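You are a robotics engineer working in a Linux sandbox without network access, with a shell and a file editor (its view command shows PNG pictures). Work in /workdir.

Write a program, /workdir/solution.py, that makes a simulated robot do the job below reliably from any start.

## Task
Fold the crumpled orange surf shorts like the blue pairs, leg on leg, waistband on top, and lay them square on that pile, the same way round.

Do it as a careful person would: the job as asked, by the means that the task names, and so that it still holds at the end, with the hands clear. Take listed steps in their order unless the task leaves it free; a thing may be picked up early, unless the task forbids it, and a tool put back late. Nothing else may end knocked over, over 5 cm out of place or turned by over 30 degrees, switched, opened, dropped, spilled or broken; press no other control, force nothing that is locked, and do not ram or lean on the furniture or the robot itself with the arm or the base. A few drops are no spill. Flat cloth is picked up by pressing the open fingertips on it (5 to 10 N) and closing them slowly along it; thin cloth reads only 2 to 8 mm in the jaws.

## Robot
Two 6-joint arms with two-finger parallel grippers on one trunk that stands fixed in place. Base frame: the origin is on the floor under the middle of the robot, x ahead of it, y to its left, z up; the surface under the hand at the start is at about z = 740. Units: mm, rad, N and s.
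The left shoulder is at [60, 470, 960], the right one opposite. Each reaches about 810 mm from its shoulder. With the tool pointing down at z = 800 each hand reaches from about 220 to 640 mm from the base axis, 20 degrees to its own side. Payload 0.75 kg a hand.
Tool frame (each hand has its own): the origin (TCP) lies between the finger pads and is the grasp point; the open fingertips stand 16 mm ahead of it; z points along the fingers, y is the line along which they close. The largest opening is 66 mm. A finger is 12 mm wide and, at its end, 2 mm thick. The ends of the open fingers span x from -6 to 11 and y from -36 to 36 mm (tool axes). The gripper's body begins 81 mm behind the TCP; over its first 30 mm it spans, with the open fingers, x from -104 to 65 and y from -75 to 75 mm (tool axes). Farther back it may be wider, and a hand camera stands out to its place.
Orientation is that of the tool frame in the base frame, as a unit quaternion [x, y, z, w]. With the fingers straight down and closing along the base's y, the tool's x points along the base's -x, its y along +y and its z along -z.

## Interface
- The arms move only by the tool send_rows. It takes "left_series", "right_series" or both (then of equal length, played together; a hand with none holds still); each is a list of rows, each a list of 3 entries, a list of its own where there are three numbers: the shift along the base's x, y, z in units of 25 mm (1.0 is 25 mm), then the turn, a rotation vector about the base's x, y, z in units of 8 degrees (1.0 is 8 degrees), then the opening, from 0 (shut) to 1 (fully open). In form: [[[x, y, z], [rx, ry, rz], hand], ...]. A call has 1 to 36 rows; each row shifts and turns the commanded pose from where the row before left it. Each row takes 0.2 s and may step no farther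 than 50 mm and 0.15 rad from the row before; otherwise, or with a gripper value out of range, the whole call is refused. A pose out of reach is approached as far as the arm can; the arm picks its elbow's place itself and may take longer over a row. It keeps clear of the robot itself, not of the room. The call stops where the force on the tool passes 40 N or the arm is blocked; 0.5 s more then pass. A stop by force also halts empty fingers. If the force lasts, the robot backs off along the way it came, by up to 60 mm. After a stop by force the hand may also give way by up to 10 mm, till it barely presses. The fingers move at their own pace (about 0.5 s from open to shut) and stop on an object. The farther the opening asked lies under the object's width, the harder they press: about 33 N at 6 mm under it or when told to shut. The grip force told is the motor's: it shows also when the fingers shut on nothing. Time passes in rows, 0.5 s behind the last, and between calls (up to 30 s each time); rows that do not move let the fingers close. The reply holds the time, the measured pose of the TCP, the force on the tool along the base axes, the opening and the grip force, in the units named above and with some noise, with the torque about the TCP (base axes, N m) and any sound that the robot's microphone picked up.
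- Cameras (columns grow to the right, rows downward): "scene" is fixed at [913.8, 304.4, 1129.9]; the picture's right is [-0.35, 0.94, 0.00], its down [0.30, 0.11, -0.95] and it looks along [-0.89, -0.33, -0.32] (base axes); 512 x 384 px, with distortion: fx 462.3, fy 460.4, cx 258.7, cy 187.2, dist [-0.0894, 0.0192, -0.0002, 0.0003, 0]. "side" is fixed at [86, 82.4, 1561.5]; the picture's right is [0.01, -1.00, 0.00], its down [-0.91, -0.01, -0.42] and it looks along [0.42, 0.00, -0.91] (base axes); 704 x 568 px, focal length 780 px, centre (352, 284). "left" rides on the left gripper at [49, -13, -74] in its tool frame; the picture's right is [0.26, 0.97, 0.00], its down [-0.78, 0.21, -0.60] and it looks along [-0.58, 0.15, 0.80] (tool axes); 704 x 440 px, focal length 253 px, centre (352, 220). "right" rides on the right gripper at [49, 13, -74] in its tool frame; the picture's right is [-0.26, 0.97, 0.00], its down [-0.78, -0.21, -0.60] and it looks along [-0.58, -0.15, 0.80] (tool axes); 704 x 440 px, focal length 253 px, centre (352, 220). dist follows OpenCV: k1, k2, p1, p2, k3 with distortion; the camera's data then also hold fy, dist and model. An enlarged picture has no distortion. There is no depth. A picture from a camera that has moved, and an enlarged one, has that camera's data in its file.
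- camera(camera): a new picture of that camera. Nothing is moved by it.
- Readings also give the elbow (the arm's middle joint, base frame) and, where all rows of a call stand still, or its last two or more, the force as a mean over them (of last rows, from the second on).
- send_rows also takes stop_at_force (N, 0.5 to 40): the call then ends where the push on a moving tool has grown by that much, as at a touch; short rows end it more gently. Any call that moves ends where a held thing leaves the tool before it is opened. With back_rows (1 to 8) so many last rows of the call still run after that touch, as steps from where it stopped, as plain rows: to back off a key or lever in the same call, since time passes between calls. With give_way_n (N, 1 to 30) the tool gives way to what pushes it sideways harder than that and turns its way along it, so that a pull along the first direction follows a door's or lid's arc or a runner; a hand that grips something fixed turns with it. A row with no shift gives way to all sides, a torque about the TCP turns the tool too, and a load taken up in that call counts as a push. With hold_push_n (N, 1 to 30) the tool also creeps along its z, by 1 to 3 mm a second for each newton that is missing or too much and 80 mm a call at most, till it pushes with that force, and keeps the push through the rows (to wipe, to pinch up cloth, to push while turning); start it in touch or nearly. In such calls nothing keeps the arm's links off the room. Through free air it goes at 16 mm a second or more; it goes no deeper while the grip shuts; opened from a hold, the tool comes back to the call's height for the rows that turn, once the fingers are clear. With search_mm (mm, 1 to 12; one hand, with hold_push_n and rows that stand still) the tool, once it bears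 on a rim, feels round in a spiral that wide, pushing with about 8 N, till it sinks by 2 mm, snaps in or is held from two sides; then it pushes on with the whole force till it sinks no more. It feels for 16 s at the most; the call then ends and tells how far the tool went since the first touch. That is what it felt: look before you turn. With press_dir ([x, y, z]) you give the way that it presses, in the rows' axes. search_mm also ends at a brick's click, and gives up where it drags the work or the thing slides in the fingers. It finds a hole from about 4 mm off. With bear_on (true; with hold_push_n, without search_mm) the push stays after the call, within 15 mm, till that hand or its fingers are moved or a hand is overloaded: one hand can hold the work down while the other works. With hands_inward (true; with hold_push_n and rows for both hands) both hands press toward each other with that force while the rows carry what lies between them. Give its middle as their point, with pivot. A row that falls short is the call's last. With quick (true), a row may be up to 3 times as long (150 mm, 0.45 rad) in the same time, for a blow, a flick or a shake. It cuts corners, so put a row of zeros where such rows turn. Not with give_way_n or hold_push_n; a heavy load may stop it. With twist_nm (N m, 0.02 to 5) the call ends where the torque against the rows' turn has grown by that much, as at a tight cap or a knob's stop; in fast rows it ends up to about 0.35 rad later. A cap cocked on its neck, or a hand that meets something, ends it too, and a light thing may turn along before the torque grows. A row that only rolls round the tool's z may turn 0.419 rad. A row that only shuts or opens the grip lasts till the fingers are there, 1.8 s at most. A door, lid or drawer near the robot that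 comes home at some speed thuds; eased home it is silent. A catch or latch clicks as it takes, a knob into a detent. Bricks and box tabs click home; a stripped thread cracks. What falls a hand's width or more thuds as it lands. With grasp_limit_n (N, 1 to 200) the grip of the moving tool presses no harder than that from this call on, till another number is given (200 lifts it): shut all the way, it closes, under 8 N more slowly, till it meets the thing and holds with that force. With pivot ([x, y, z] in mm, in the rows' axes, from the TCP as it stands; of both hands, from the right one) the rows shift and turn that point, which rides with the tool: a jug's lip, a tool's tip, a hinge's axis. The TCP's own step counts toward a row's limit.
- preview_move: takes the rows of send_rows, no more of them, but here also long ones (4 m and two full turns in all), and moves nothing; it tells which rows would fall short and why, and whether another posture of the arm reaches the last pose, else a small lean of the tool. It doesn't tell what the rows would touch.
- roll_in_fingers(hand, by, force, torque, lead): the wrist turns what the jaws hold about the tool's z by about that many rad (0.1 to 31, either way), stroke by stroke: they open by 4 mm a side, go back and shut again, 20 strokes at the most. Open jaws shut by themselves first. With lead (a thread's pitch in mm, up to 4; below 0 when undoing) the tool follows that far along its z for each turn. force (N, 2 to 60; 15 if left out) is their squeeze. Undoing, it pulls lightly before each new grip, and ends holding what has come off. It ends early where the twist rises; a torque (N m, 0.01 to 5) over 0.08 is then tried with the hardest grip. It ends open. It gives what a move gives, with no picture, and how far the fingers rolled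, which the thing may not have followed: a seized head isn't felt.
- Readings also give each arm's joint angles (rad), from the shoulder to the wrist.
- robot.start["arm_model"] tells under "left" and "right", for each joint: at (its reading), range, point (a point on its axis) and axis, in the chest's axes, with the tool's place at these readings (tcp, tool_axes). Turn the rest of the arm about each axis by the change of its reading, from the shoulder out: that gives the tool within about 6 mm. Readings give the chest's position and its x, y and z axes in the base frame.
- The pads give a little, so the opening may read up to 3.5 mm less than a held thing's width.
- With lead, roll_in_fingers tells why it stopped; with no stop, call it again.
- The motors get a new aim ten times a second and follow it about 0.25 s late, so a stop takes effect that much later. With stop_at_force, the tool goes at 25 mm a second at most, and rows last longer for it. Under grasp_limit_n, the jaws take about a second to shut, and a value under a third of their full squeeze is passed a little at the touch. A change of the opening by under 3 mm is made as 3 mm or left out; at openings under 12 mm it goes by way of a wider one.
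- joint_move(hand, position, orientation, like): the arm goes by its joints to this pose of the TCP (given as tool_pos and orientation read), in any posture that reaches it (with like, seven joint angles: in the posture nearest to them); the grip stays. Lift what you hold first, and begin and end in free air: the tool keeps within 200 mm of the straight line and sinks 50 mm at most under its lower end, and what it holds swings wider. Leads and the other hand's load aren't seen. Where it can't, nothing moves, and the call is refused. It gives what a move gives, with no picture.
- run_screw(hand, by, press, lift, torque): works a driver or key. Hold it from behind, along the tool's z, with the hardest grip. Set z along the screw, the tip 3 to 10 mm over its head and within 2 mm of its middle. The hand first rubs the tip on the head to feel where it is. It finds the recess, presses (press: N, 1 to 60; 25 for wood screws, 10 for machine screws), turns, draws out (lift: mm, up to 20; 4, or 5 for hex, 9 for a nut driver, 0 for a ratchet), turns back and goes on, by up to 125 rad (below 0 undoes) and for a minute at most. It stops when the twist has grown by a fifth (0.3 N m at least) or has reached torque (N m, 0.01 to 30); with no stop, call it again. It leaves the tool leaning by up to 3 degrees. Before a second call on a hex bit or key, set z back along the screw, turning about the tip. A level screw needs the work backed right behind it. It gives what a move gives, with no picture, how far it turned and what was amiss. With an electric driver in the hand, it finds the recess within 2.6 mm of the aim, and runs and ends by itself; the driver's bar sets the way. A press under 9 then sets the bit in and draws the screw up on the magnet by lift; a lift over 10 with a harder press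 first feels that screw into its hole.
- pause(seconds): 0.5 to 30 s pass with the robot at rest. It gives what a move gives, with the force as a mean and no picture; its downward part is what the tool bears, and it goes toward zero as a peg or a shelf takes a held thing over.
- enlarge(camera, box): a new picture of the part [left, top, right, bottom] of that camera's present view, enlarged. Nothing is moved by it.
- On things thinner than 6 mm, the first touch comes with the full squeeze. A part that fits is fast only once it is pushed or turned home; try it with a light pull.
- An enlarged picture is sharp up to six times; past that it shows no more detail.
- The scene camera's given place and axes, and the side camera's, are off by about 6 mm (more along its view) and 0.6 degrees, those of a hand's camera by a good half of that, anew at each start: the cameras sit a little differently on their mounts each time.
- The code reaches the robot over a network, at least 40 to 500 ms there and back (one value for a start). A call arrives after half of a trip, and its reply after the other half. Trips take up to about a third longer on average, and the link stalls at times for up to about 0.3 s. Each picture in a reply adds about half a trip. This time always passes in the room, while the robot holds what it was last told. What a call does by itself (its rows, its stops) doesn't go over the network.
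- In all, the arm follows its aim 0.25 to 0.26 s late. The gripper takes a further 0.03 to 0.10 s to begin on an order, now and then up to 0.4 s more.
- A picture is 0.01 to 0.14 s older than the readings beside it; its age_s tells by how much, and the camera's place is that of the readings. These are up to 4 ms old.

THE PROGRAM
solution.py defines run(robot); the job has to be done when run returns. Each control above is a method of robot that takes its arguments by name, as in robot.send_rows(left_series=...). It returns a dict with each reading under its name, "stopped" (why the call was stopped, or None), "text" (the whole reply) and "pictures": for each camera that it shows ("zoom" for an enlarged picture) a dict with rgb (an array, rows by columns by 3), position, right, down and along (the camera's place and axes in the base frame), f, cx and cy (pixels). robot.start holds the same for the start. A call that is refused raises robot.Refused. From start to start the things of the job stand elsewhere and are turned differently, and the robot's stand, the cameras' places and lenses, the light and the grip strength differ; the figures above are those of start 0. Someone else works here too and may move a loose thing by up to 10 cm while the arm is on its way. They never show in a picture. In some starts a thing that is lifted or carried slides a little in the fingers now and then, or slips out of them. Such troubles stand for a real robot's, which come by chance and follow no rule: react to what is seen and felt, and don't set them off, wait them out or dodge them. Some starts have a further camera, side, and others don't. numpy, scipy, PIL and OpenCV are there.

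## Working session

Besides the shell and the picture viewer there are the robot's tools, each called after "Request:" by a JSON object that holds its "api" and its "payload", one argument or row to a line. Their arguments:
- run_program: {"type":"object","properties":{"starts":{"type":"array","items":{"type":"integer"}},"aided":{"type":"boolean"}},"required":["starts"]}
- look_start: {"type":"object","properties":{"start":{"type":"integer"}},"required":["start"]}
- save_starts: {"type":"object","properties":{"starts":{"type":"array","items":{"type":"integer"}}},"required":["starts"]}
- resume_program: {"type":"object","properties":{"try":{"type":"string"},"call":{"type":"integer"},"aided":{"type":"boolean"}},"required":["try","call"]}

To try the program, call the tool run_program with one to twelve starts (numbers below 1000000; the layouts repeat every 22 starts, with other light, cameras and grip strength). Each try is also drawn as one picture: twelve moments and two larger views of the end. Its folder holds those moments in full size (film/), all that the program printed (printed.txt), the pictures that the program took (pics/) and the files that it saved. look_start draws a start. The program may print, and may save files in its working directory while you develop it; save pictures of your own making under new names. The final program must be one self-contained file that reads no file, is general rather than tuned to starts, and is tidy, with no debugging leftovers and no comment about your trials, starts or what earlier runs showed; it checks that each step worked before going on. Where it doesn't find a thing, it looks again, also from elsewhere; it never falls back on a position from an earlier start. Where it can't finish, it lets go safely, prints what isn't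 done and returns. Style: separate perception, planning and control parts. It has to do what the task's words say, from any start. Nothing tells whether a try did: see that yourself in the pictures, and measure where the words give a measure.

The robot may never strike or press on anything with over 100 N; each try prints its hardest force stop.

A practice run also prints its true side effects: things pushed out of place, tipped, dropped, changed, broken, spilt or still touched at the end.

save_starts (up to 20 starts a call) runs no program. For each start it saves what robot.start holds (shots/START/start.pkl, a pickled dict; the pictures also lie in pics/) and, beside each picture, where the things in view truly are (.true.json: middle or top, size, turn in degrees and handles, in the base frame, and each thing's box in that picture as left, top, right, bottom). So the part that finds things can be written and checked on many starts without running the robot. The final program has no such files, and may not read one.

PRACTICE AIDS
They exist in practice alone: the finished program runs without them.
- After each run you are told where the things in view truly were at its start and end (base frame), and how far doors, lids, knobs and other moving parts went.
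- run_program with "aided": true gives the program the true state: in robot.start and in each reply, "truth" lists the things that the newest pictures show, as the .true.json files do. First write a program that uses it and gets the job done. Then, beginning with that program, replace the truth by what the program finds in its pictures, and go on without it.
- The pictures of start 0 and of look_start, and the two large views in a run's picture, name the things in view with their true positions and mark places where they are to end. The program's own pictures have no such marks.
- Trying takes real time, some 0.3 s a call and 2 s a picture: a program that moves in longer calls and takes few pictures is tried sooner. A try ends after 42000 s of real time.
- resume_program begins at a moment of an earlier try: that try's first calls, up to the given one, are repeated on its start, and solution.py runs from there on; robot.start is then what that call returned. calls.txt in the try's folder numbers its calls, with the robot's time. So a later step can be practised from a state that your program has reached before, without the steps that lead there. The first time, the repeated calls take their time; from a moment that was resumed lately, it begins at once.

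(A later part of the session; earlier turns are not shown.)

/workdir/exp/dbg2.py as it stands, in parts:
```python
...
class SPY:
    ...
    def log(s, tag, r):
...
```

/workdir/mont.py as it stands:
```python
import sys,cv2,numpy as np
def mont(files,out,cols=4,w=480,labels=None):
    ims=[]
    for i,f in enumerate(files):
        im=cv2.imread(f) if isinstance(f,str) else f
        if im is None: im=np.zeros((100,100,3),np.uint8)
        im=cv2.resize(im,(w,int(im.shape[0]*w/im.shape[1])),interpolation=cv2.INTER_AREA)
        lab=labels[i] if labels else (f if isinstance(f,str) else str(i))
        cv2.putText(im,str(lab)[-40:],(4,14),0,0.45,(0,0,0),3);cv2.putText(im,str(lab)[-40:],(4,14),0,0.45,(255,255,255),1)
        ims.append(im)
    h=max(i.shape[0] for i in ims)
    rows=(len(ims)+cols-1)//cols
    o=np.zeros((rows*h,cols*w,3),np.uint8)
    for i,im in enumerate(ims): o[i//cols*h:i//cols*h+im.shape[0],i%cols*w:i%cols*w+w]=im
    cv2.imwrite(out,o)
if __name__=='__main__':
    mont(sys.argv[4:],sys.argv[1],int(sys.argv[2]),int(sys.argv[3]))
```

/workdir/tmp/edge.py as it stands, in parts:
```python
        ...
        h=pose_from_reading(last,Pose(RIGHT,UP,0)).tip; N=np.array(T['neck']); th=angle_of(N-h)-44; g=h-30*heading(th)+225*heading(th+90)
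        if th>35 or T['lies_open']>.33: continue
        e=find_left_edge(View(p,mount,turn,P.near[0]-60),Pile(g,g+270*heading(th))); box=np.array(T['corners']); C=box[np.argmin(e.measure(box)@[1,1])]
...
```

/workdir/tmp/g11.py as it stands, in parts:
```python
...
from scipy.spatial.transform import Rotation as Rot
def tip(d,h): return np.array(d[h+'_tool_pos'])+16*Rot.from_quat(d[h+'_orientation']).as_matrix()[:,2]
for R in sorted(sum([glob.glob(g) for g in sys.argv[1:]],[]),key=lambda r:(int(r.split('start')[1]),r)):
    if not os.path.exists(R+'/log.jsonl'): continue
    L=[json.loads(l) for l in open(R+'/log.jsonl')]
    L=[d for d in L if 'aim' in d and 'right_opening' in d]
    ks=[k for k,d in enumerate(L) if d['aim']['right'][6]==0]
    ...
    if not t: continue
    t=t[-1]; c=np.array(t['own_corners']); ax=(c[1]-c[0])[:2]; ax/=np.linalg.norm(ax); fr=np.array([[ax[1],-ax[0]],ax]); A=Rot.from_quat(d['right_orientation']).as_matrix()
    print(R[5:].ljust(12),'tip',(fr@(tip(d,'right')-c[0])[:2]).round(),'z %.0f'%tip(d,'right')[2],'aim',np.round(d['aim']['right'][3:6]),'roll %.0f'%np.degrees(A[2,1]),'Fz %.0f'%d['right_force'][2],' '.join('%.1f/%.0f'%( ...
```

View /workdir/tmp/a2.png

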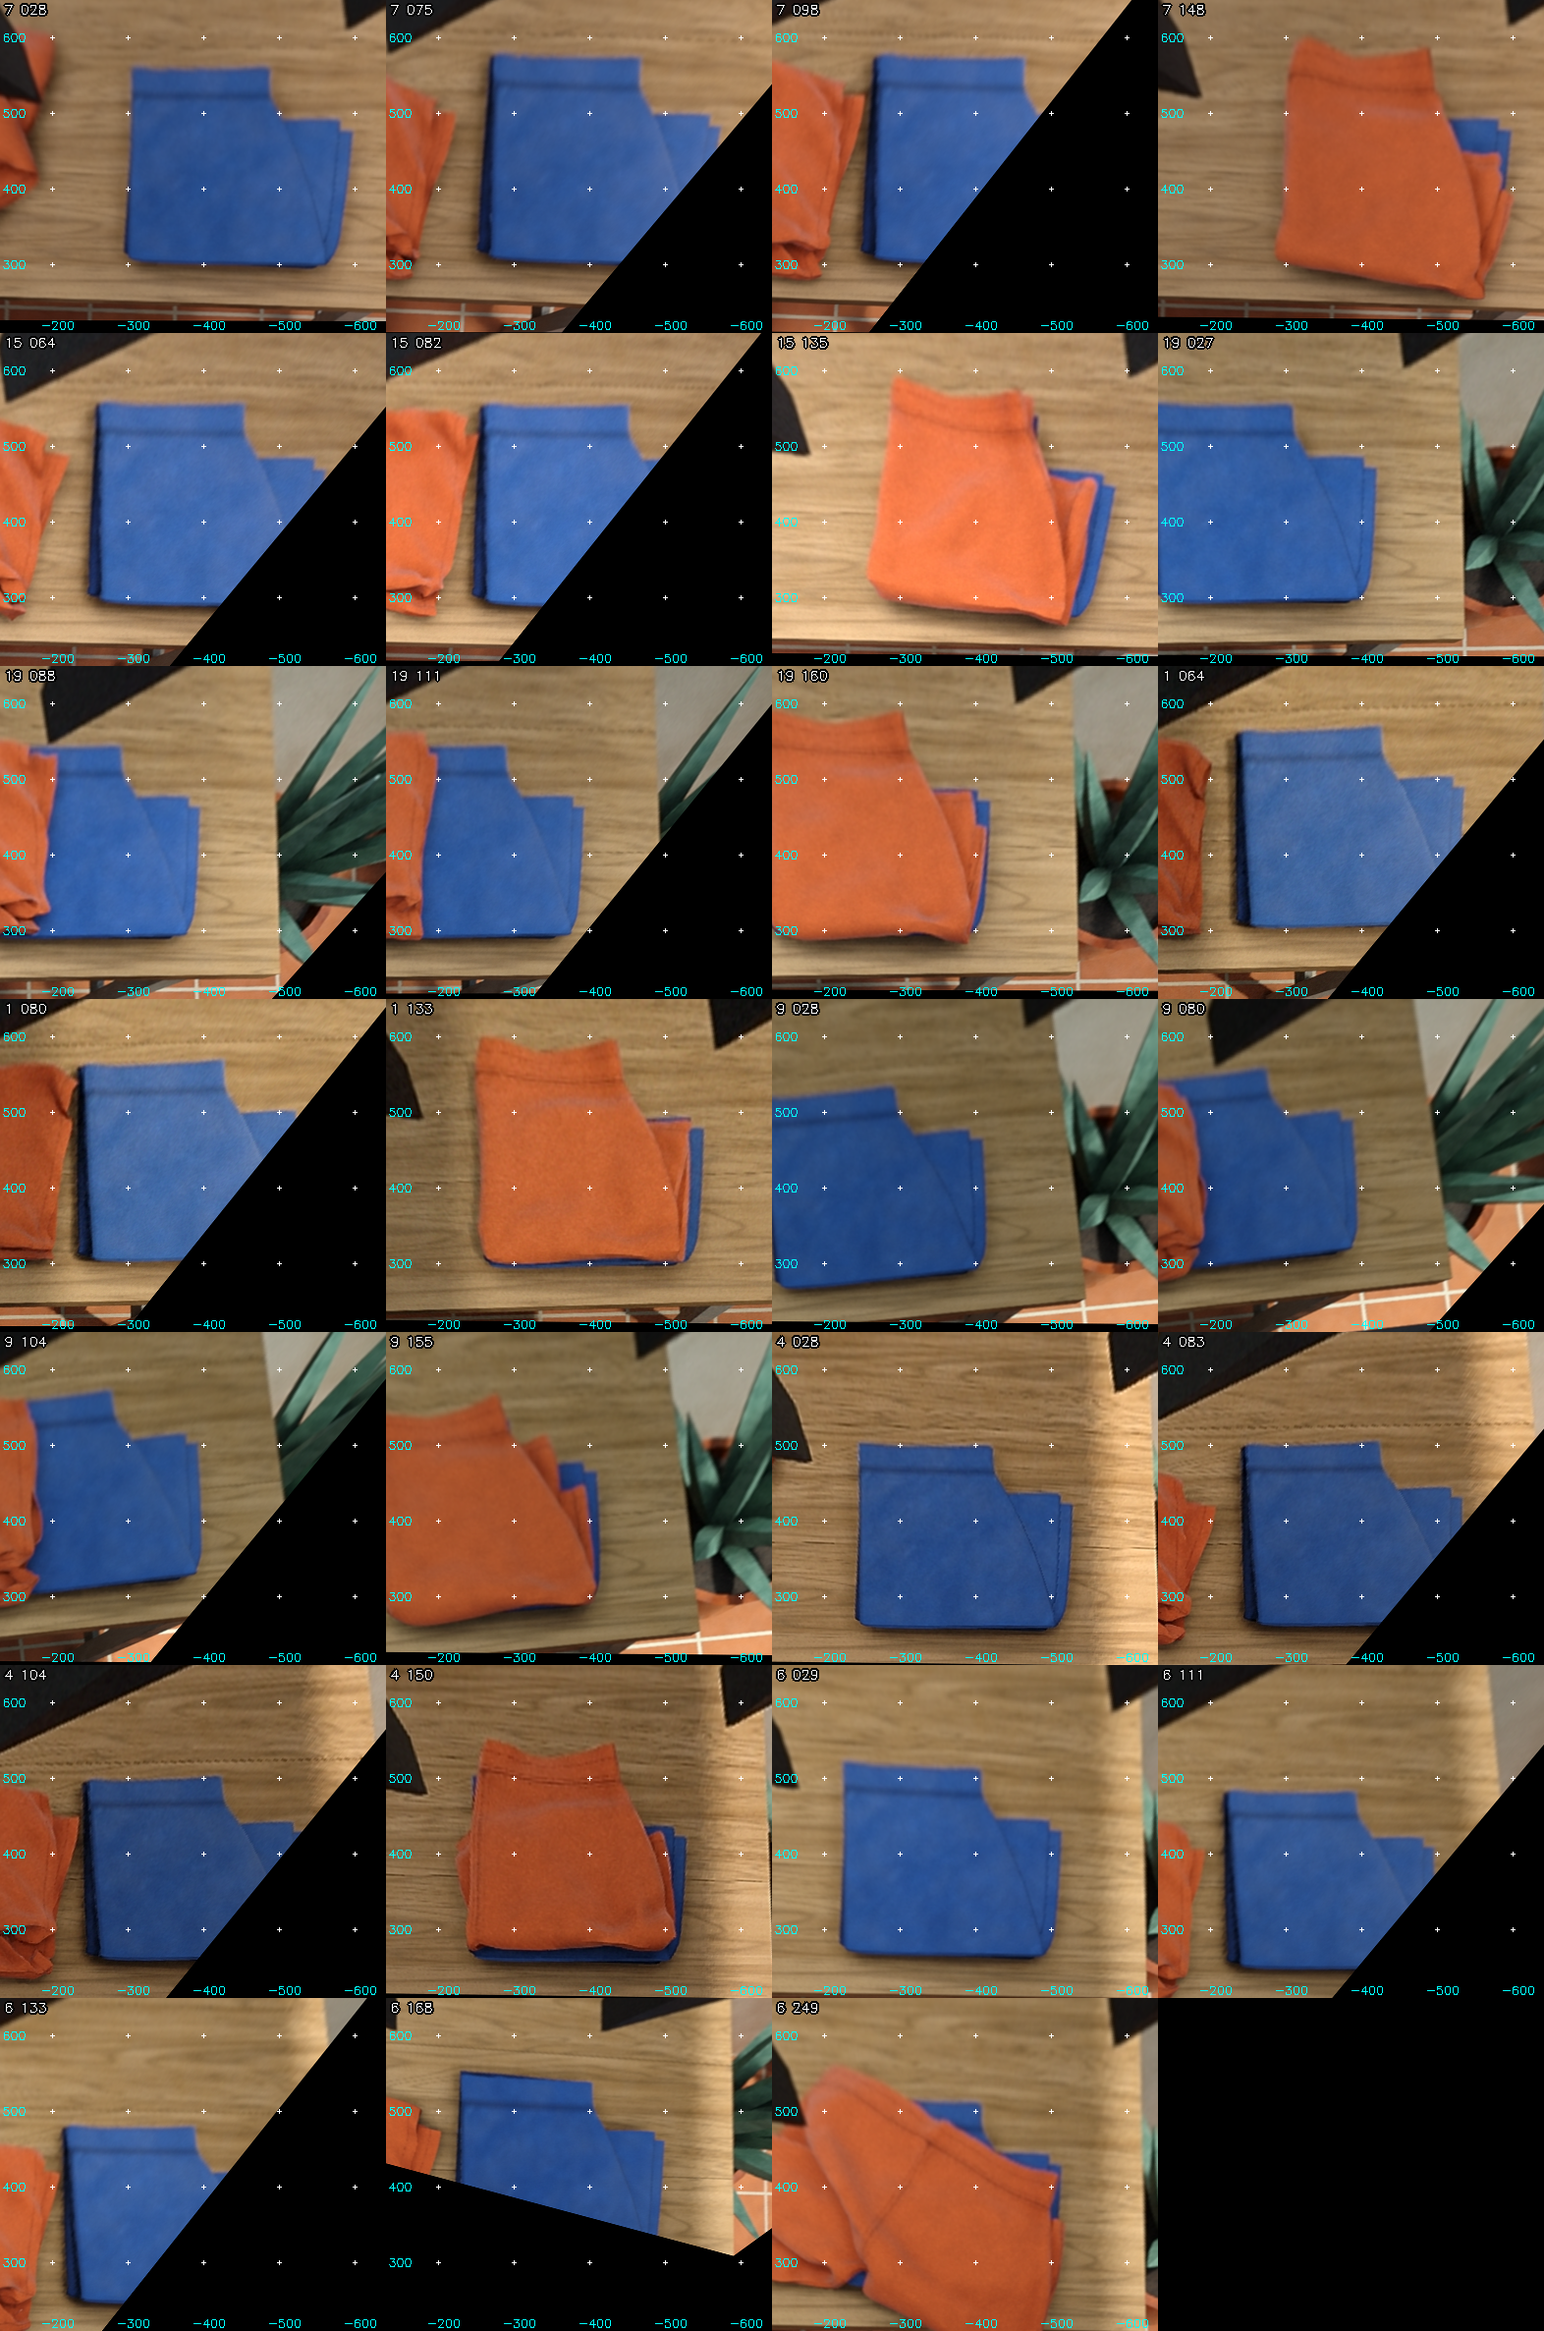

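```bash
cd /workdir; cat > geo2.py <<'E'
"""geo2.py globs: cross pinch geometry and the packet's shape"""
import sys
from tools import *
import os
from scipy.spatial.transform import Rotation as Rot
def tip(d,h): return np.array(d[h+'_tool_pos'])+16*Rot.from_quat(d[h+'_orientation']).as_matrix()[:,2]
I=lambda v:' '.join('%4.0f'%x for x in np.ravel(v))
for R in sorted(sum([glob.glob(g) for g in sys.argv[1:]],[])):
    L=[json.loads(l) for l in open(R+'/log.jsonl')]; t=None
    for d in L:
        o=[x for x in d.get('truth',[]) if x['name'].startswith('orange')]; t=o[0] if o else t; d['t']=t
    L=[d for d in L if 'aim' in d and 'right_opening' in d]
    ks=[k for k,d in enumerate(L) if k and d['aim']['right'][6]==0 and L[k-1]['aim']['right'][6]==1 and L[k-1]['aim']['left'][6]>.5]
    for k in ks:
        a,b,c=L[k-1],L[k],L[k+1] if L[k+1]['aim']['right'][2]>800 else L[k+2]
        N=lambda d:np.array(d['t']['neck'])[:2]; W=lambda d:np.array(d['t']['own_corners'])[2:,:2].mean(0); O=lambda d:np.array(d['t']['own_corners'])[:2,:2]
        n=np.linalg.norm; C=tip(b,'left')[:2]; H=tip(b,'right')[:2]
        s=f"{R[5:]:12s} aimH {I(b['aim']['right'][:2])} slide {I(H-b['aim']['right'][:2])} slideC {I(C-b['aim']['left'][:2])} dW {I(W(b)-W(a))} dN {I(N(b)-N(a))} dO {I((O(b)-O(a)).mean(0))} | pre CN {n(b['aim']['left'][:2]-N(a)):.0f} HW {n(b['aim']['right'][:2]-W(a)):.0f} post CN {n(C-N(b)):.0f} HW {n(H-W(b)):.0f} CH {n(C-H):.0f} up CN {n(tip(c,'left')-c['t']['neck']):.0f} HW {n(tip(c,'right')-np.mean(c['t']['own_corners'][2:],0)):.0f} o {c['right_opening']}"
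        if k==ks[-1] and L[-1]['t']['top_z']>805 and L[-1]['t']['lies_open']<.36:
            q=np.array(L[-1]['t']['corners'])[:,:2]; e=L[-1]; nl=q[np.argmin(q@[1,-1])]; nr=q[np.argmin(q@[1,1])]; u=N(e)-nl; u/=n(u); F=np.array([u,[u[1],-u[0]]])
            s+=f"\n      packet: N {I(F@(N(e)-nl))} hip {I(F@(nr-nl))} W {I(F@(W(e)-nl))} LH {(F@(W(e)-nr))[0]:.0f} O {I((O(e)-nl)@F.T)} | O rel. H-N:"
            for d in L[k+3:]:
                if d['aim']['right'][6]==0 and d['aim']['right'][2]<830 and d['aim']['left'][6]>0 and d.get('truth'):
                    h=tip(d,'right')[:2]; v=N(d)-h; l=n(v); v/=l; s+=f" [{l:.0f} {I(np.array([v,[v[1],-v[0]]])@(O(d).mean(0)-h))}]".replace('  ',' ')
        print(s)
E
python geo2.py 'runs/03[67]_start*'
```

```text
036_start3   aimH  519  -91 slide    0   13 slideC    8    1 dW   -2  -12 dN    4  -21 dO   16   37 | pre CN 265 HW 278 post CN 242 HW 253 CH 196 up CN 227 HW 239 o 5.0
036_start3   aimH  566  -86 slide    0   18 slideC   11    2 dW   -0   -4 dN    6  -17 dO   26   37 | pre CN 264 HW 276 post CN 245 HW 254 CH 236 up CN 226 HW 239 o 7.3
      packet: N  270    0 hip    8  282 W  280  168 LH 272 O  169  291  169  269 | O rel. H-N: [337  70 113] [337  70 113] [342  82 119] [349  78 120] [350  75 121] [346  72 122] [344  74 120]
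037_start1   aimH  529  -50 slide    1   13 slideC    4    0 dW    2  -14 dN    5  -28 dO   41   40 | pre CN 265 HW 278 post CN 237 HW 252 CH 200 up CN 226 HW 233 o 7.4
      packet: N  277    0 hip   -4  258 W  274  170 LH 279 O  165  265  163  267 | O rel. H-N: [315  64 130] [315  64 129] [324  78 126] [327  76 135] [321  68 139] [319  68 138] [318  65 139] [318  66 139] [318  66 139] [318  66 139]
037_start15  aimH  538  -47 slide    4   10 slideC    5    0 dW  -14   -4 dN  -14  -22 dO   49   36 | pre CN 248 HW 278 post CN 227 HW 269 CH 208 up CN 219 HW 254 o 10.4
      packet: N  271   -0 hip  -16  255 W  269  166 LH 285 O  146  268  175  255 | O rel. H-N: [327  82 128] [327  82 128] [333  97 124] [332  91 135] [337  88 137] [336  86 137] [336  86 137] [336  85 138] [328  69 120] [332  79 132]
037_start19  aimH  528  -37 slide   -3   20 slideC    5    2 dW    1   -9 dN    4  -16 dO   30   46 | pre CN 266 HW 282 post CN 248 HW 253 CH 203 up CN 231 HW 237 o 8.2
      packet: N  266   -0 hip  -27  258 W  264  175 LH 291 O  129  280  166  267 | O rel. H-N: [328  66 137] [328  66 137] [335  87 135] [331  73 131] [333  70 143] [330  69 145] [328  69 146] [328  69 148] [326  62 138] [328  68 148]
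037_start4   aimH  519  -30 slide   -2   10 slideC    7   -0 dW   12  -16 dN   19  -22 dO   34   36 | pre CN 278 HW 276 post CN 257 HW 248 CH 204 up CN 244 HW 231 o 7.0
      packet: N  282   -0 hip   31  268 W  281  167 LH 250 O  184  229  236  196 | O rel. H-N: [309  94  99] [309  94 100] [311 117  94] [312 122 114] [307 120 120] [306 117 121]
037_start6   aimH  498  -24 slide   -5   17 slideC    3    4 dW   -1    0 dN    4  -16 dO   10   11 | pre CN 255 HW 261 post CN 236 HW 244 CH 188 up CN 212 HW 237 o 3.1
037_start6   aimH  526  -49 slide   -5   20 slideC    9    4 dW    4    4 dN   10  -12 dO   25   14 | pre CN 246 HW 259 post CN 231 HW 241 CH 196 up CN 208 HW 233 o 3.8
037_start7   aimH  521  -35 slide    5    9 slideC    1    1 dW  -10   -6 dN  -11  -20 dO   40   38 | pre CN 265 HW 278 post CN 244 HW 266 CH 221 up CN 235 HW 255 o 6.7
      packet: N  277   -0 hip  -20  279 W  278  169 LH 298 O  116  295  154  278 | O rel. H-N: [329  54 126] [329  54 126] [343  65 133] [347  64 133] [351  59 136] [352  60 134] [347  58 133] [348  60 132] [348  58 128] [348  58 133]
037_start9   aimH  535  -26 slide   -2   14 slideC    7    3 dW    4  -13 dN   10  -21 dO   40   40 | pre CN 256 HW 273 post CN 232 HW 245 CH 210 up CN 214 HW 225 o 8.0
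      packet: N  252   -0 hip  -10  274 W  258  173 LH 267 O  146  262  211  236 | O rel. H-N: [319  79 122] [318  79 122] [327 105 108] [324 102 123] [325  98 131] [322  98 131] [320  97 132] [320  97 131] [320  97 131] [320  95 128]
```

```bash
cd /workdir; wc -l src/*.py; cat src/a_base.py src/c_planning.py
```

```text
   59 src/a_base.py
  321 src/b_perception.py
  393 src/c_planning.py
  170 src/d_control.py
  254 src/e_job.py
 1197 total
"""Fold the orange surf shorts leg on leg, then across, and lay them on the blue pile.

1. The left hand takes the middle of the waistband and the right hand both inner hems. Lifted
   so, the shorts fall leg on leg, and they are drawn out flat on the table.
2. One hand holds them down while the other wipes the legs smooth.
3. Both hands take them across the hips and lay them down legs first, aslant on the pile.
4. The right hand tows them square onto the pile, while the left hand's camera watches.

Lengths are in mm and angles in degrees, in the base frame.
"""
import re
from dataclasses import dataclass, field, replace
from typing import Callable

import cv2
import numpy as np
from scipy.optimize import least_squares
from scipy.spatial.transform import Rotation

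LEFT, RIGHT = "left", "right"
HANDS = (LEFT, RIGHT)
SHOULDER = {LEFT: np.array([60.0, 470, 960]), RIGHT: np.array([60.0, -470, 960])}
TABLE = 740.0
TIP = 16.0  # from the TCP to the fingertips
WRIST = 215.7  # from the wrist to the fingertips
UP = np.array([0.0, 0, 1])


class Failed(Exception):
    """A step did not work; the message says what is not done."""


def heading(angle):
    return np.array([np.cos(np.radians(angle)), np.sin(np.radians(angle)), 0.0])


def axes_at(turn):
    """Ahead and to the left, for a thing that is turned by that much."""
    return np.array([heading(turn), heading(turn + 90)])


def angle_of(vector):
    return float(np.degrees(np.arctan2(vector[1], vector[0])))


def wrap(angle, centre=0.0):
    return (angle - centre + 180) % 360 - 180 + centre


def at_height(point, z):
    return np.array([point[0], point[1], z], float)


def offset(point, turn, ahead, left, z):
    return at_height(point + ahead * heading(turn) + left * heading(turn + 90), z)


def flat_distance(a, b):
    return float(np.hypot(a[0] - b[0], a[1] - b[1]))


# ------------------------------------------------------------------------------ planning

STRETCH = 586.0  # from the shoulder to the wrist, a little short of the arm's end
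FULL_STRETCH = 594.0
LEAST_BEND = 10.0  # of the wrist; when it is straight, the forearm spins


@dataclass(frozen=True)
class Pose:
    """A hand's fingertips. At yaw 0 the fingers close along y. They lean from straight down
    by `out` away from the shoulder and by `across` to the left of that."""

    hand: str
    tip: np.ndarray
    yaw: float
    out: float = 0.0
    across: float = 0.0
    opening: float = 1.0

    @property
    def bearing(self):
        return angle_of(self.tip - SHOULDER[self.hand])

    @property
    def axes(self):
        lean = self.out * heading(self.bearing - 90) + self.across * heading(self.bearing)
        turn = Rotation.from_rotvec(np.radians(lean)) * Rotation.from_rotvec(np.radians(self.yaw * UP))
        return turn.as_matrix() * [-1, 1, -1]

    def but(self, **changes):
        return replace(self, **changes)

    def moved(self, shift, **changes):
        return replace(self, tip=self.tip + shift, **changes)

    def leaning(self, toward, by):
        out, across, _ = by * heading(toward - self.bearing)
        return self.but(out=out, across=across)

    def pointing_at(self, point):
        way = point - self.tip
        return self.leaning(angle_of(way), np.degrees(np.arctan2(np.hypot(*way[:2]), -way[2])))

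    def wrist(self, out):
        """How far out from the shoulder and how far above it the wrist is at that lean."""
        x, y, z = self.tip - SHOULDER[self.hand]
        lean = np.radians(np.hypot(out, self.across))
        per_degree = np.radians(1) * np.sinc(lean / np.pi) * WRIST
        r = np.hypot(np.hypot(x, y) - per_degree * out, per_degree * self.across)
        return r, z + WRIST * np.cos(lean)

    def stretch(self, out):
        """The wrist's distance from the shoulder; low down, the shoulder's stop adds to it."""
        r, z = self.wrist(out)
        return np.maximum(np.hypot(r, z), np.where(z < 60, np.hypot(r - 302.3, z - 46.8) + 296, 0))

    def in_reach(self, limit=STRETCH):
        """This pose, leaning out no more than the arm needs to get there."""
        if self.stretch(self.out) <= limit:
            return self
        outs = np.arange(self.out, 125, 0.25)
        stretches = self.stretch(outs)
        return self.but(out=outs[np.argmax(stretches <= max(limit, stretches.min() + 2))])

    def reachable(self):
        pose = self.in_reach(FULL_STRETCH)
        r, z = pose.wrist(pose.out)
        forearm = np.degrees(np.arctan2(z, r) - np.arccos(min(np.hypot(r, z) / 606, 1)))
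        return pose.stretch(pose.out) <= FULL_STRETCH and forearm + 90 - pose.out >= LEAST_BEND

    def level(self, roll=0.0):
        """This pose with both fingertips at one height, or the right one lower by `roll`. It
        leans along the pads to get there, and the yaw gives way to the reach."""
        off = wrap(2 * (self.yaw - self.bearing)) / 2
        for give in np.linspace(0, off, 12):
            for lean in range(0, 53, 2):
                yaw = self.yaw - give
                way = lean * heading(self.bearing + off - give) + roll * heading(yaw + 90)
                pose = self.but(yaw=yaw).leaning(angle_of(way), np.linalg.norm(way))
                if pose.stretch(pose.out) <= STRETCH:
                    return pose
        return pose

    def toward(self, other, share):
        names = ("tip", "yaw", "out", "across", "opening")
        return self.but(**{name: (1 - share) * getattr(self, name) + share * getattr(other, name)
                           for name in names})


def pose_from_reading(reading, last):
    """The pose that the hand reads; the yaw's count of turns and the opening are from `last`."""
    axes = Rotation.from_quat(reading[last.hand + "_orientation"]).as_matrix()
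    tip = np.array(reading[last.hand + "_tool_pos"]) + TIP * axes[:, 2]
    pose = last.but(tip=tip, yaw=0.0).pointing_at(tip + axes[:, 2])
    x, y, _ = pose.axes.T @ axes[:, 0]
    return pose.but(yaw=wrap(-np.degrees(np.arctan2(y, x)), last.yaw))


def row_between(start, end):
    a, b = start.axes, end.axes
    shift = end.tip - start.tip - TIP * (b[:, 2] - a[:, 2])
    turn = np.degrees(Rotation.from_matrix(b @ a.T).as_rotvec())
    return [(shift / 25).tolist(), (turn / 8).tolist(), float(np.clip(end.opening, 0, 1))]


def steps_between(starts, ends, count, pace):
    """At least `count` steps for each hand, none longer than `pace` plain rows."""
    while True:
        steps = {hand: [] for hand in starts}
        longest = 0.0
        for hand, last in starts.items():
            limit = max(STRETCH, last.stretch(last.out), ends[hand].stretch(ends[hand].out)) + 0.01
            for i in range(1, count + 1):
                pose = starts[hand].toward(ends[hand], i / count).in_reach(limit)
                row = row_between(last, pose)
                longest = max(longest, np.linalg.norm(row[0]) / 1.98, np.linalg.norm(row[1]) / 1.06)
                steps[hand].append((pose, row))
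                last = pose
        if longest <= pace:
            return steps
        count = max(count + 1, int(count * longest / pace))


@dataclass
class Grasp:
    """Where the fingers start to close, the way in to there, and how the hand shifts as they
    close. `correct` makes a better grasp from a close view, or None if it shows no cloth."""

    pose: Pose
    way_in: np.ndarray
    rake: np.ndarray = field(default_factory=lambda: np.zeros(3))
    correct: Callable = None

    def hover(self, height):
        return self.pose.moved(-self.way_in / abs(self.way_in[2]) * height).in_reach()

    def closing(self, share, rise=0.0):
        return self.pose.moved(self.rake * share + rise * UP, opening=self.pose.opening * (1 - share))


def slanted(pose):
    """A way in along the fingers and a little sideways, which keeps the cloth in view."""
    return pose.axes[:, 2] + 0.3 * pose.axes[:, 0] - 0.3 * UP


# Where the hands look from: the first pose, and others for a second look.
TABLE_VIEWS = [Pose(LEFT, np.array(tip, float), yaw).pointing_at(np.array(spot, float))
               for tip, yaw, spot in (((250, 400, 1200), -25, (290, 60, 760)),
                                      ((280, 300, 1220), 0, (340, 200, 760)),
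                                      ((280, 200, 1200), -25, (330, -100, 760)))]
PILE_PLACES = [np.array([295.0, y, 764]) for y in (-220, -100, -340)]
ASIDE = {LEFT: Pose(LEFT, np.array([330.0, 400, 960]), 0),
         RIGHT: Pose(RIGHT, np.array([330.0, -620, 1000]), 0)}


def sighting(hand, spot, yaw, distance, behind):
    """The pose from which the spot shows that far ahead of the fingertips and that far behind
    them, on the camera's side. The hand leans no more than it must."""
    pose = Pose(hand, spot, yaw)
    for out in range(60):
        pose = pose.but(out=out)
        pose = pose.but(tip=spot - pose.axes @ [behind, 0, distance])
        if pose.stretch(out) <= STRETCH:
            break
    return pose


def pile_view(near):
    """From high up, for a pile with that near left corner."""
    tip = offset(near, 0, -95, -158, 1200)
    return Pose(RIGHT, tip, 15).pointing_at(offset(near, 0, 25, -118, 760))


def watch_pose(pile):
    """The camera looks along the pile's left edge, so that heights hardly shift what it sees."""
    return Pose(LEFT, pile.place(-40, -50, 1080), 45, 54, 26)


def plan_draw_nearer(heap):
    """Where to press on the heap and how to shift it for the right hand; None if it reaches."""
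    if flat_distance(heap.hems, SHOULDER[RIGHT]) < 622:
        return None
    x = np.clip(heap.hems[0], 300, 325)
    y = SHOULDER[RIGHT][1] + np.sqrt(560 ** 2 - (x - SHOULDER[RIGHT][0]) ** 2)
    press = Pose(LEFT, offset(heap.hems, heap.turn, 132, 14, 737), 90)
    return press, np.array([x, y, heap.hems[2]]) - heap.hems


def spatula(corner_, turn, depth, z, opening=1.0):
    """The left hand, tipped over, with its lower fingertip that deep under the band's corner."""
    lean = np.radians(55)
    to_middle = 33 * opening * (np.cos(lean) * heading(turn - 90) + np.sin(lean) * UP)
    tip = offset(corner_, turn, 5, -depth, z) + to_middle
    return Pose(LEFT, tip, turn, opening=opening).leaning(turn - 90, 55)


def hems_grasp(tips, turn, z):
    """Both inner hems between the fingers. Where the hand has to lean over to get there, its
    lower finger rakes them toward the other one."""
    pose = Pose(RIGHT, offset(tips, turn, 25, 2, z), turn + 15)
    level, rake = pose.level(), np.zeros(3)
    if np.hypot(level.out, level.across) <= 26 and abs(level.yaw - pose.yaw) < 1:
        pose = level
    else:
        pose = pose.in_reach()
        slope = abs(pose.axes[2, 1])
        rake = 14 * min(1, slope / 0.3) * heading(turn + 105) - 31 * slope * UP
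        pose = pose.but(out=pose.moved(rake).in_reach().out).moved((33 * slope + 1) * UP)

    def correct(view):
        seen = HEM_TIPS.close_up(view, tips, turn)
        return None if seen is None else hems_grasp(seen, turn, z)

    return Grasp(pose, slanted(pose), rake, correct)


# Leg on leg, the shorts lie this far from the pile's left edge (measured at the waistband):
# clear of it, or where the right hand could not reach their hip so, with the hems on the pile.
GAP_CLEAR, GAP_ON_PILE, GAP_FOR_HIP = 485.0, 335.0, 385.0
SLACK = 16.0  # pulled taut between the hands, the legs would pleat


def lies_clear(pile):
    return pile.near[1] + GAP_CLEAR + 0.9 * (pile.near[0] - 297) < 263


def hands_along(pile, span, out=250, z=1150, yaw=-90, aside=20):
    """The hands that carry the waistband and the hems, that far out from where they lay them."""
    x = min(pile.near[0] + 15 + out, 705)
    y = pile.near[1] - 18 + (GAP_CLEAR + aside if lies_clear(pile) else GAP_ON_PILE)
    return (Pose(LEFT, np.array([x, y, z]), yaw, opening=0).leaning(-90, 45),
            Pose(RIGHT, np.array([x, y - span, z + 25]), 85, opening=0))


def plan_leg_on_leg(pile, span):
    """Out, and down toward the robot, which draws the hanging shorts flat."""
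    return [(rows, *hands_along(pile, span, *place)) for rows, *place in (
        (3, 385, 1085), (3, 350, 1000), (8, 85, 815, -70, 10), (4, 0, 760, -45, 0))]


def plan_wipe(half, pile):
    """Where the left hand holds the shorts down, and where the right one's stroke starts and
    ends. The stroke stays on one side of the pile's edge."""
    step = half.place(0, 190, 0)[1] - pile.place(190, 0, 0)[1]
    course, down, length, z = half.turn - 60, 360, 85, 730
    if step < 435:
        down, z = max(down, step + 38), z + 32
    else:
        length = min(length, (step - 25 - down) / np.cos(np.radians(30)))
    start = Pose(RIGHT, half.place(down, 195, z), course + 180).level()
    pin = Pose(LEFT, half.place(150, 95, 722), 90).level()
    return pin, start, start.moved(length * heading(course)).level()


FOLD_AT = 265.0  # the fold across the hips: how far down from the waistband,
HIP_AT = 288.0  # and how far from the band's outer end the right hand takes it
HIP_INSET = 46.0


def fold_grasp(edge):
    """The leg-on-leg fold at that point, one finger on the table beside it."""
    pose = Pose(LEFT, offset(edge, 0, 12, 0, 731), 90, opening=0.7).level()

    def correct(view):
        seen = edge_point(view, edge, 180)
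        return None if seen is None else fold_grasp(seen)

    return Grasp(pose, slanted(pose), 10 * heading(pose.yaw - 90), correct)


def hip_grasp(edge, band_end, z):
    """Both legs just inside the side seam, which runs through about that point."""
    def along_seam(point):
        short = HIP_AT - flat_distance(point - [HIP_INSET, 0, 0], band_end)
        return point + short * heading(-78)

    edge = along_seam(along_seam(edge))
    pose = Pose(RIGHT, offset(edge, 0, -HIP_INSET, 0, z), 0).level()

    def correct(view):
        seen = edge_point(view, edge, 0)
        return None if seen is None else hip_grasp(seen, band_end, z)

    return Grasp(pose, pose.axes[:, 2] - 0.3 * UP, correct=correct)


SLANT = 42.0  # the left arm reaches the pile's near corner only, so the shorts land turned


def hands_across(fold, span, turn, low):
    """The hands that carry the fold across the hips; the right one is lower by `low`."""
    while not Pose(LEFT, fold, 0).reachable():
        fold = fold + [0, 2, 0]
    hip = offset(fold, turn, 25 - low, -span, fold[2] - low)
    return (Pose(LEFT, fold, turn, opening=0),
            Pose(RIGHT, hip, turn - 90, opening=0).leaning(turn, 25 - low))


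def plan_hang(fold, span, pile):
    top = np.array([pile.near[0] + 45, fold[1] + 40, 1065])
    return [(3, *hands_across(offset(fold, 0, 10, 15, 900), span, 90, 25)),
            (5, *hands_across(top, span, 90, 25))]


def plan_lay(span, pile):
    """The legs touch down first; drawn toward the robot, the waistband comes to lie on them."""
    turn = pile.turn + SLANT
    return [(rows, *hands_across(pile.place(66, -8, z) + back * heading(turn), span, turn, low))
            for rows, back, z, low in ((10, 255, 1075, 25), (3, 245, 985, 25), (6, 120, 900, 15),
                                       (4, 45, 850, 5), (3, 0, 822, 0))]


# The folded shorts follow the corner that they are towed by as a trailer follows its hitch.
TRAILER_LENGTH = 236.0
TRAILER_SKEW = 10.5  # from the direction of their far left corner to that of the axle
GRIP_ALONG = 30.0  # from their near edge to the grip,
END_ALONG = 243.0  # and from the grip to their far edge
MARGIN = 5.0  # they are a little narrower than the pile
TOW_HEIGHT = 805.0


@dataclass(frozen=True)
class Packet:
    """The folded shorts in tow: the grip, how far it is from their left edge, and their turn."""

    grip: np.ndarray
    width: float
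    turn: float

    @property
    def diagonal(self):
        return np.degrees(np.arctan2(self.width, END_ALONG))

    @property
    def end(self):
        return offset(self.grip, self.turn, END_ALONG, self.width, PACKET_END.z)

    def bend(self, goal):
        """The angle between a tow toward the goal and a straight one."""
        return wrap(self.turn + self.diagonal + TRAILER_SKEW - angle_of(self.grip - goal))

    def towed(self, goal):
        bend = self.bend(goal)
        decay = np.exp(-flat_distance(self.grip, goal) / TRAILER_LENGTH)
        left = 2 * np.degrees(np.arctan(np.tan(np.radians(bend / 2)) * decay))
        return Packet(goal, self.width, self.turn + left - bend)

    def with_end(self, end, pile):
        """Turned to where its far left corner was seen. Across the pile the camera measures
        better than along it, so that alone counts once the shorts are nearly square."""
        across = pile.measure(self.grip)[1] - pile.measure(end)[1]
        by_side = np.degrees(np.arcsin(np.clip(across / np.hypot(self.width, END_ALONG), -1, 1)))
        by_both = angle_of(end - self.grip) - pile.turn
        share = np.clip((65 - max(by_side, by_both)) / 10, 0, 1)
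        return replace(self, turn=pile.turn + share * by_side + (1 - share) * by_both - self.diagonal)

    def hand(self, pile, lead):
        lean = np.clip((pile.measure(self.grip)[0] - 60) / 6, 0, 30)
        return Pose(RIGHT, self.grip + lead, self.turn - 90, opening=0).leaning(self.turn, lean).in_reach()


def plan_tow(packet, pile):
    """Three way points that bring the packet square onto the pile, and never push it."""
    goal = pile.place(GRIP_ALONG, MARGIN + packet.width, TOW_HEIGHT)

    def way_points(values):
        return [at_height(point, TOW_HEIGHT) for point in values.reshape(3, 2)]

    def costs(values):
        state, terms = packet, []
        for point in way_points(values):
            step = point - state.grip
            pushing = max(0, abs(state.bend(point)) - 88) * min(1, np.linalg.norm(step) / 10)
            terms += [pushing / 3, *step[:2] / 70]
            state = state.towed(point)
        miss = pile.measure(state.grip) - pile.measure(goal)
        return terms + [miss[0] / 3, miss[1] / 6, (pile.measure(state.end)[1] - MARGIN) / 5]

    straight = np.linspace(packet.grip, goal, 4)[1:, :2].ravel()
    return way_points(least_squares(costs, straight, diff_step=1e-3).x)


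def along_path(points, length):
    """Points about 20 mm apart on the first so many millimetres of that path."""
    marks = np.cumsum([0] + [flat_distance(a, b) for a, b in zip(points, points[1:])])
    stops = np.linspace(0, length, int(length / 20) + 2)[1:]
    return np.array([np.interp(stops, marks, values) for values in np.transpose(points)]).T


def path_length(points):
    return sum(flat_distance(a, b) for a, b in zip(points, points[1:]))
```

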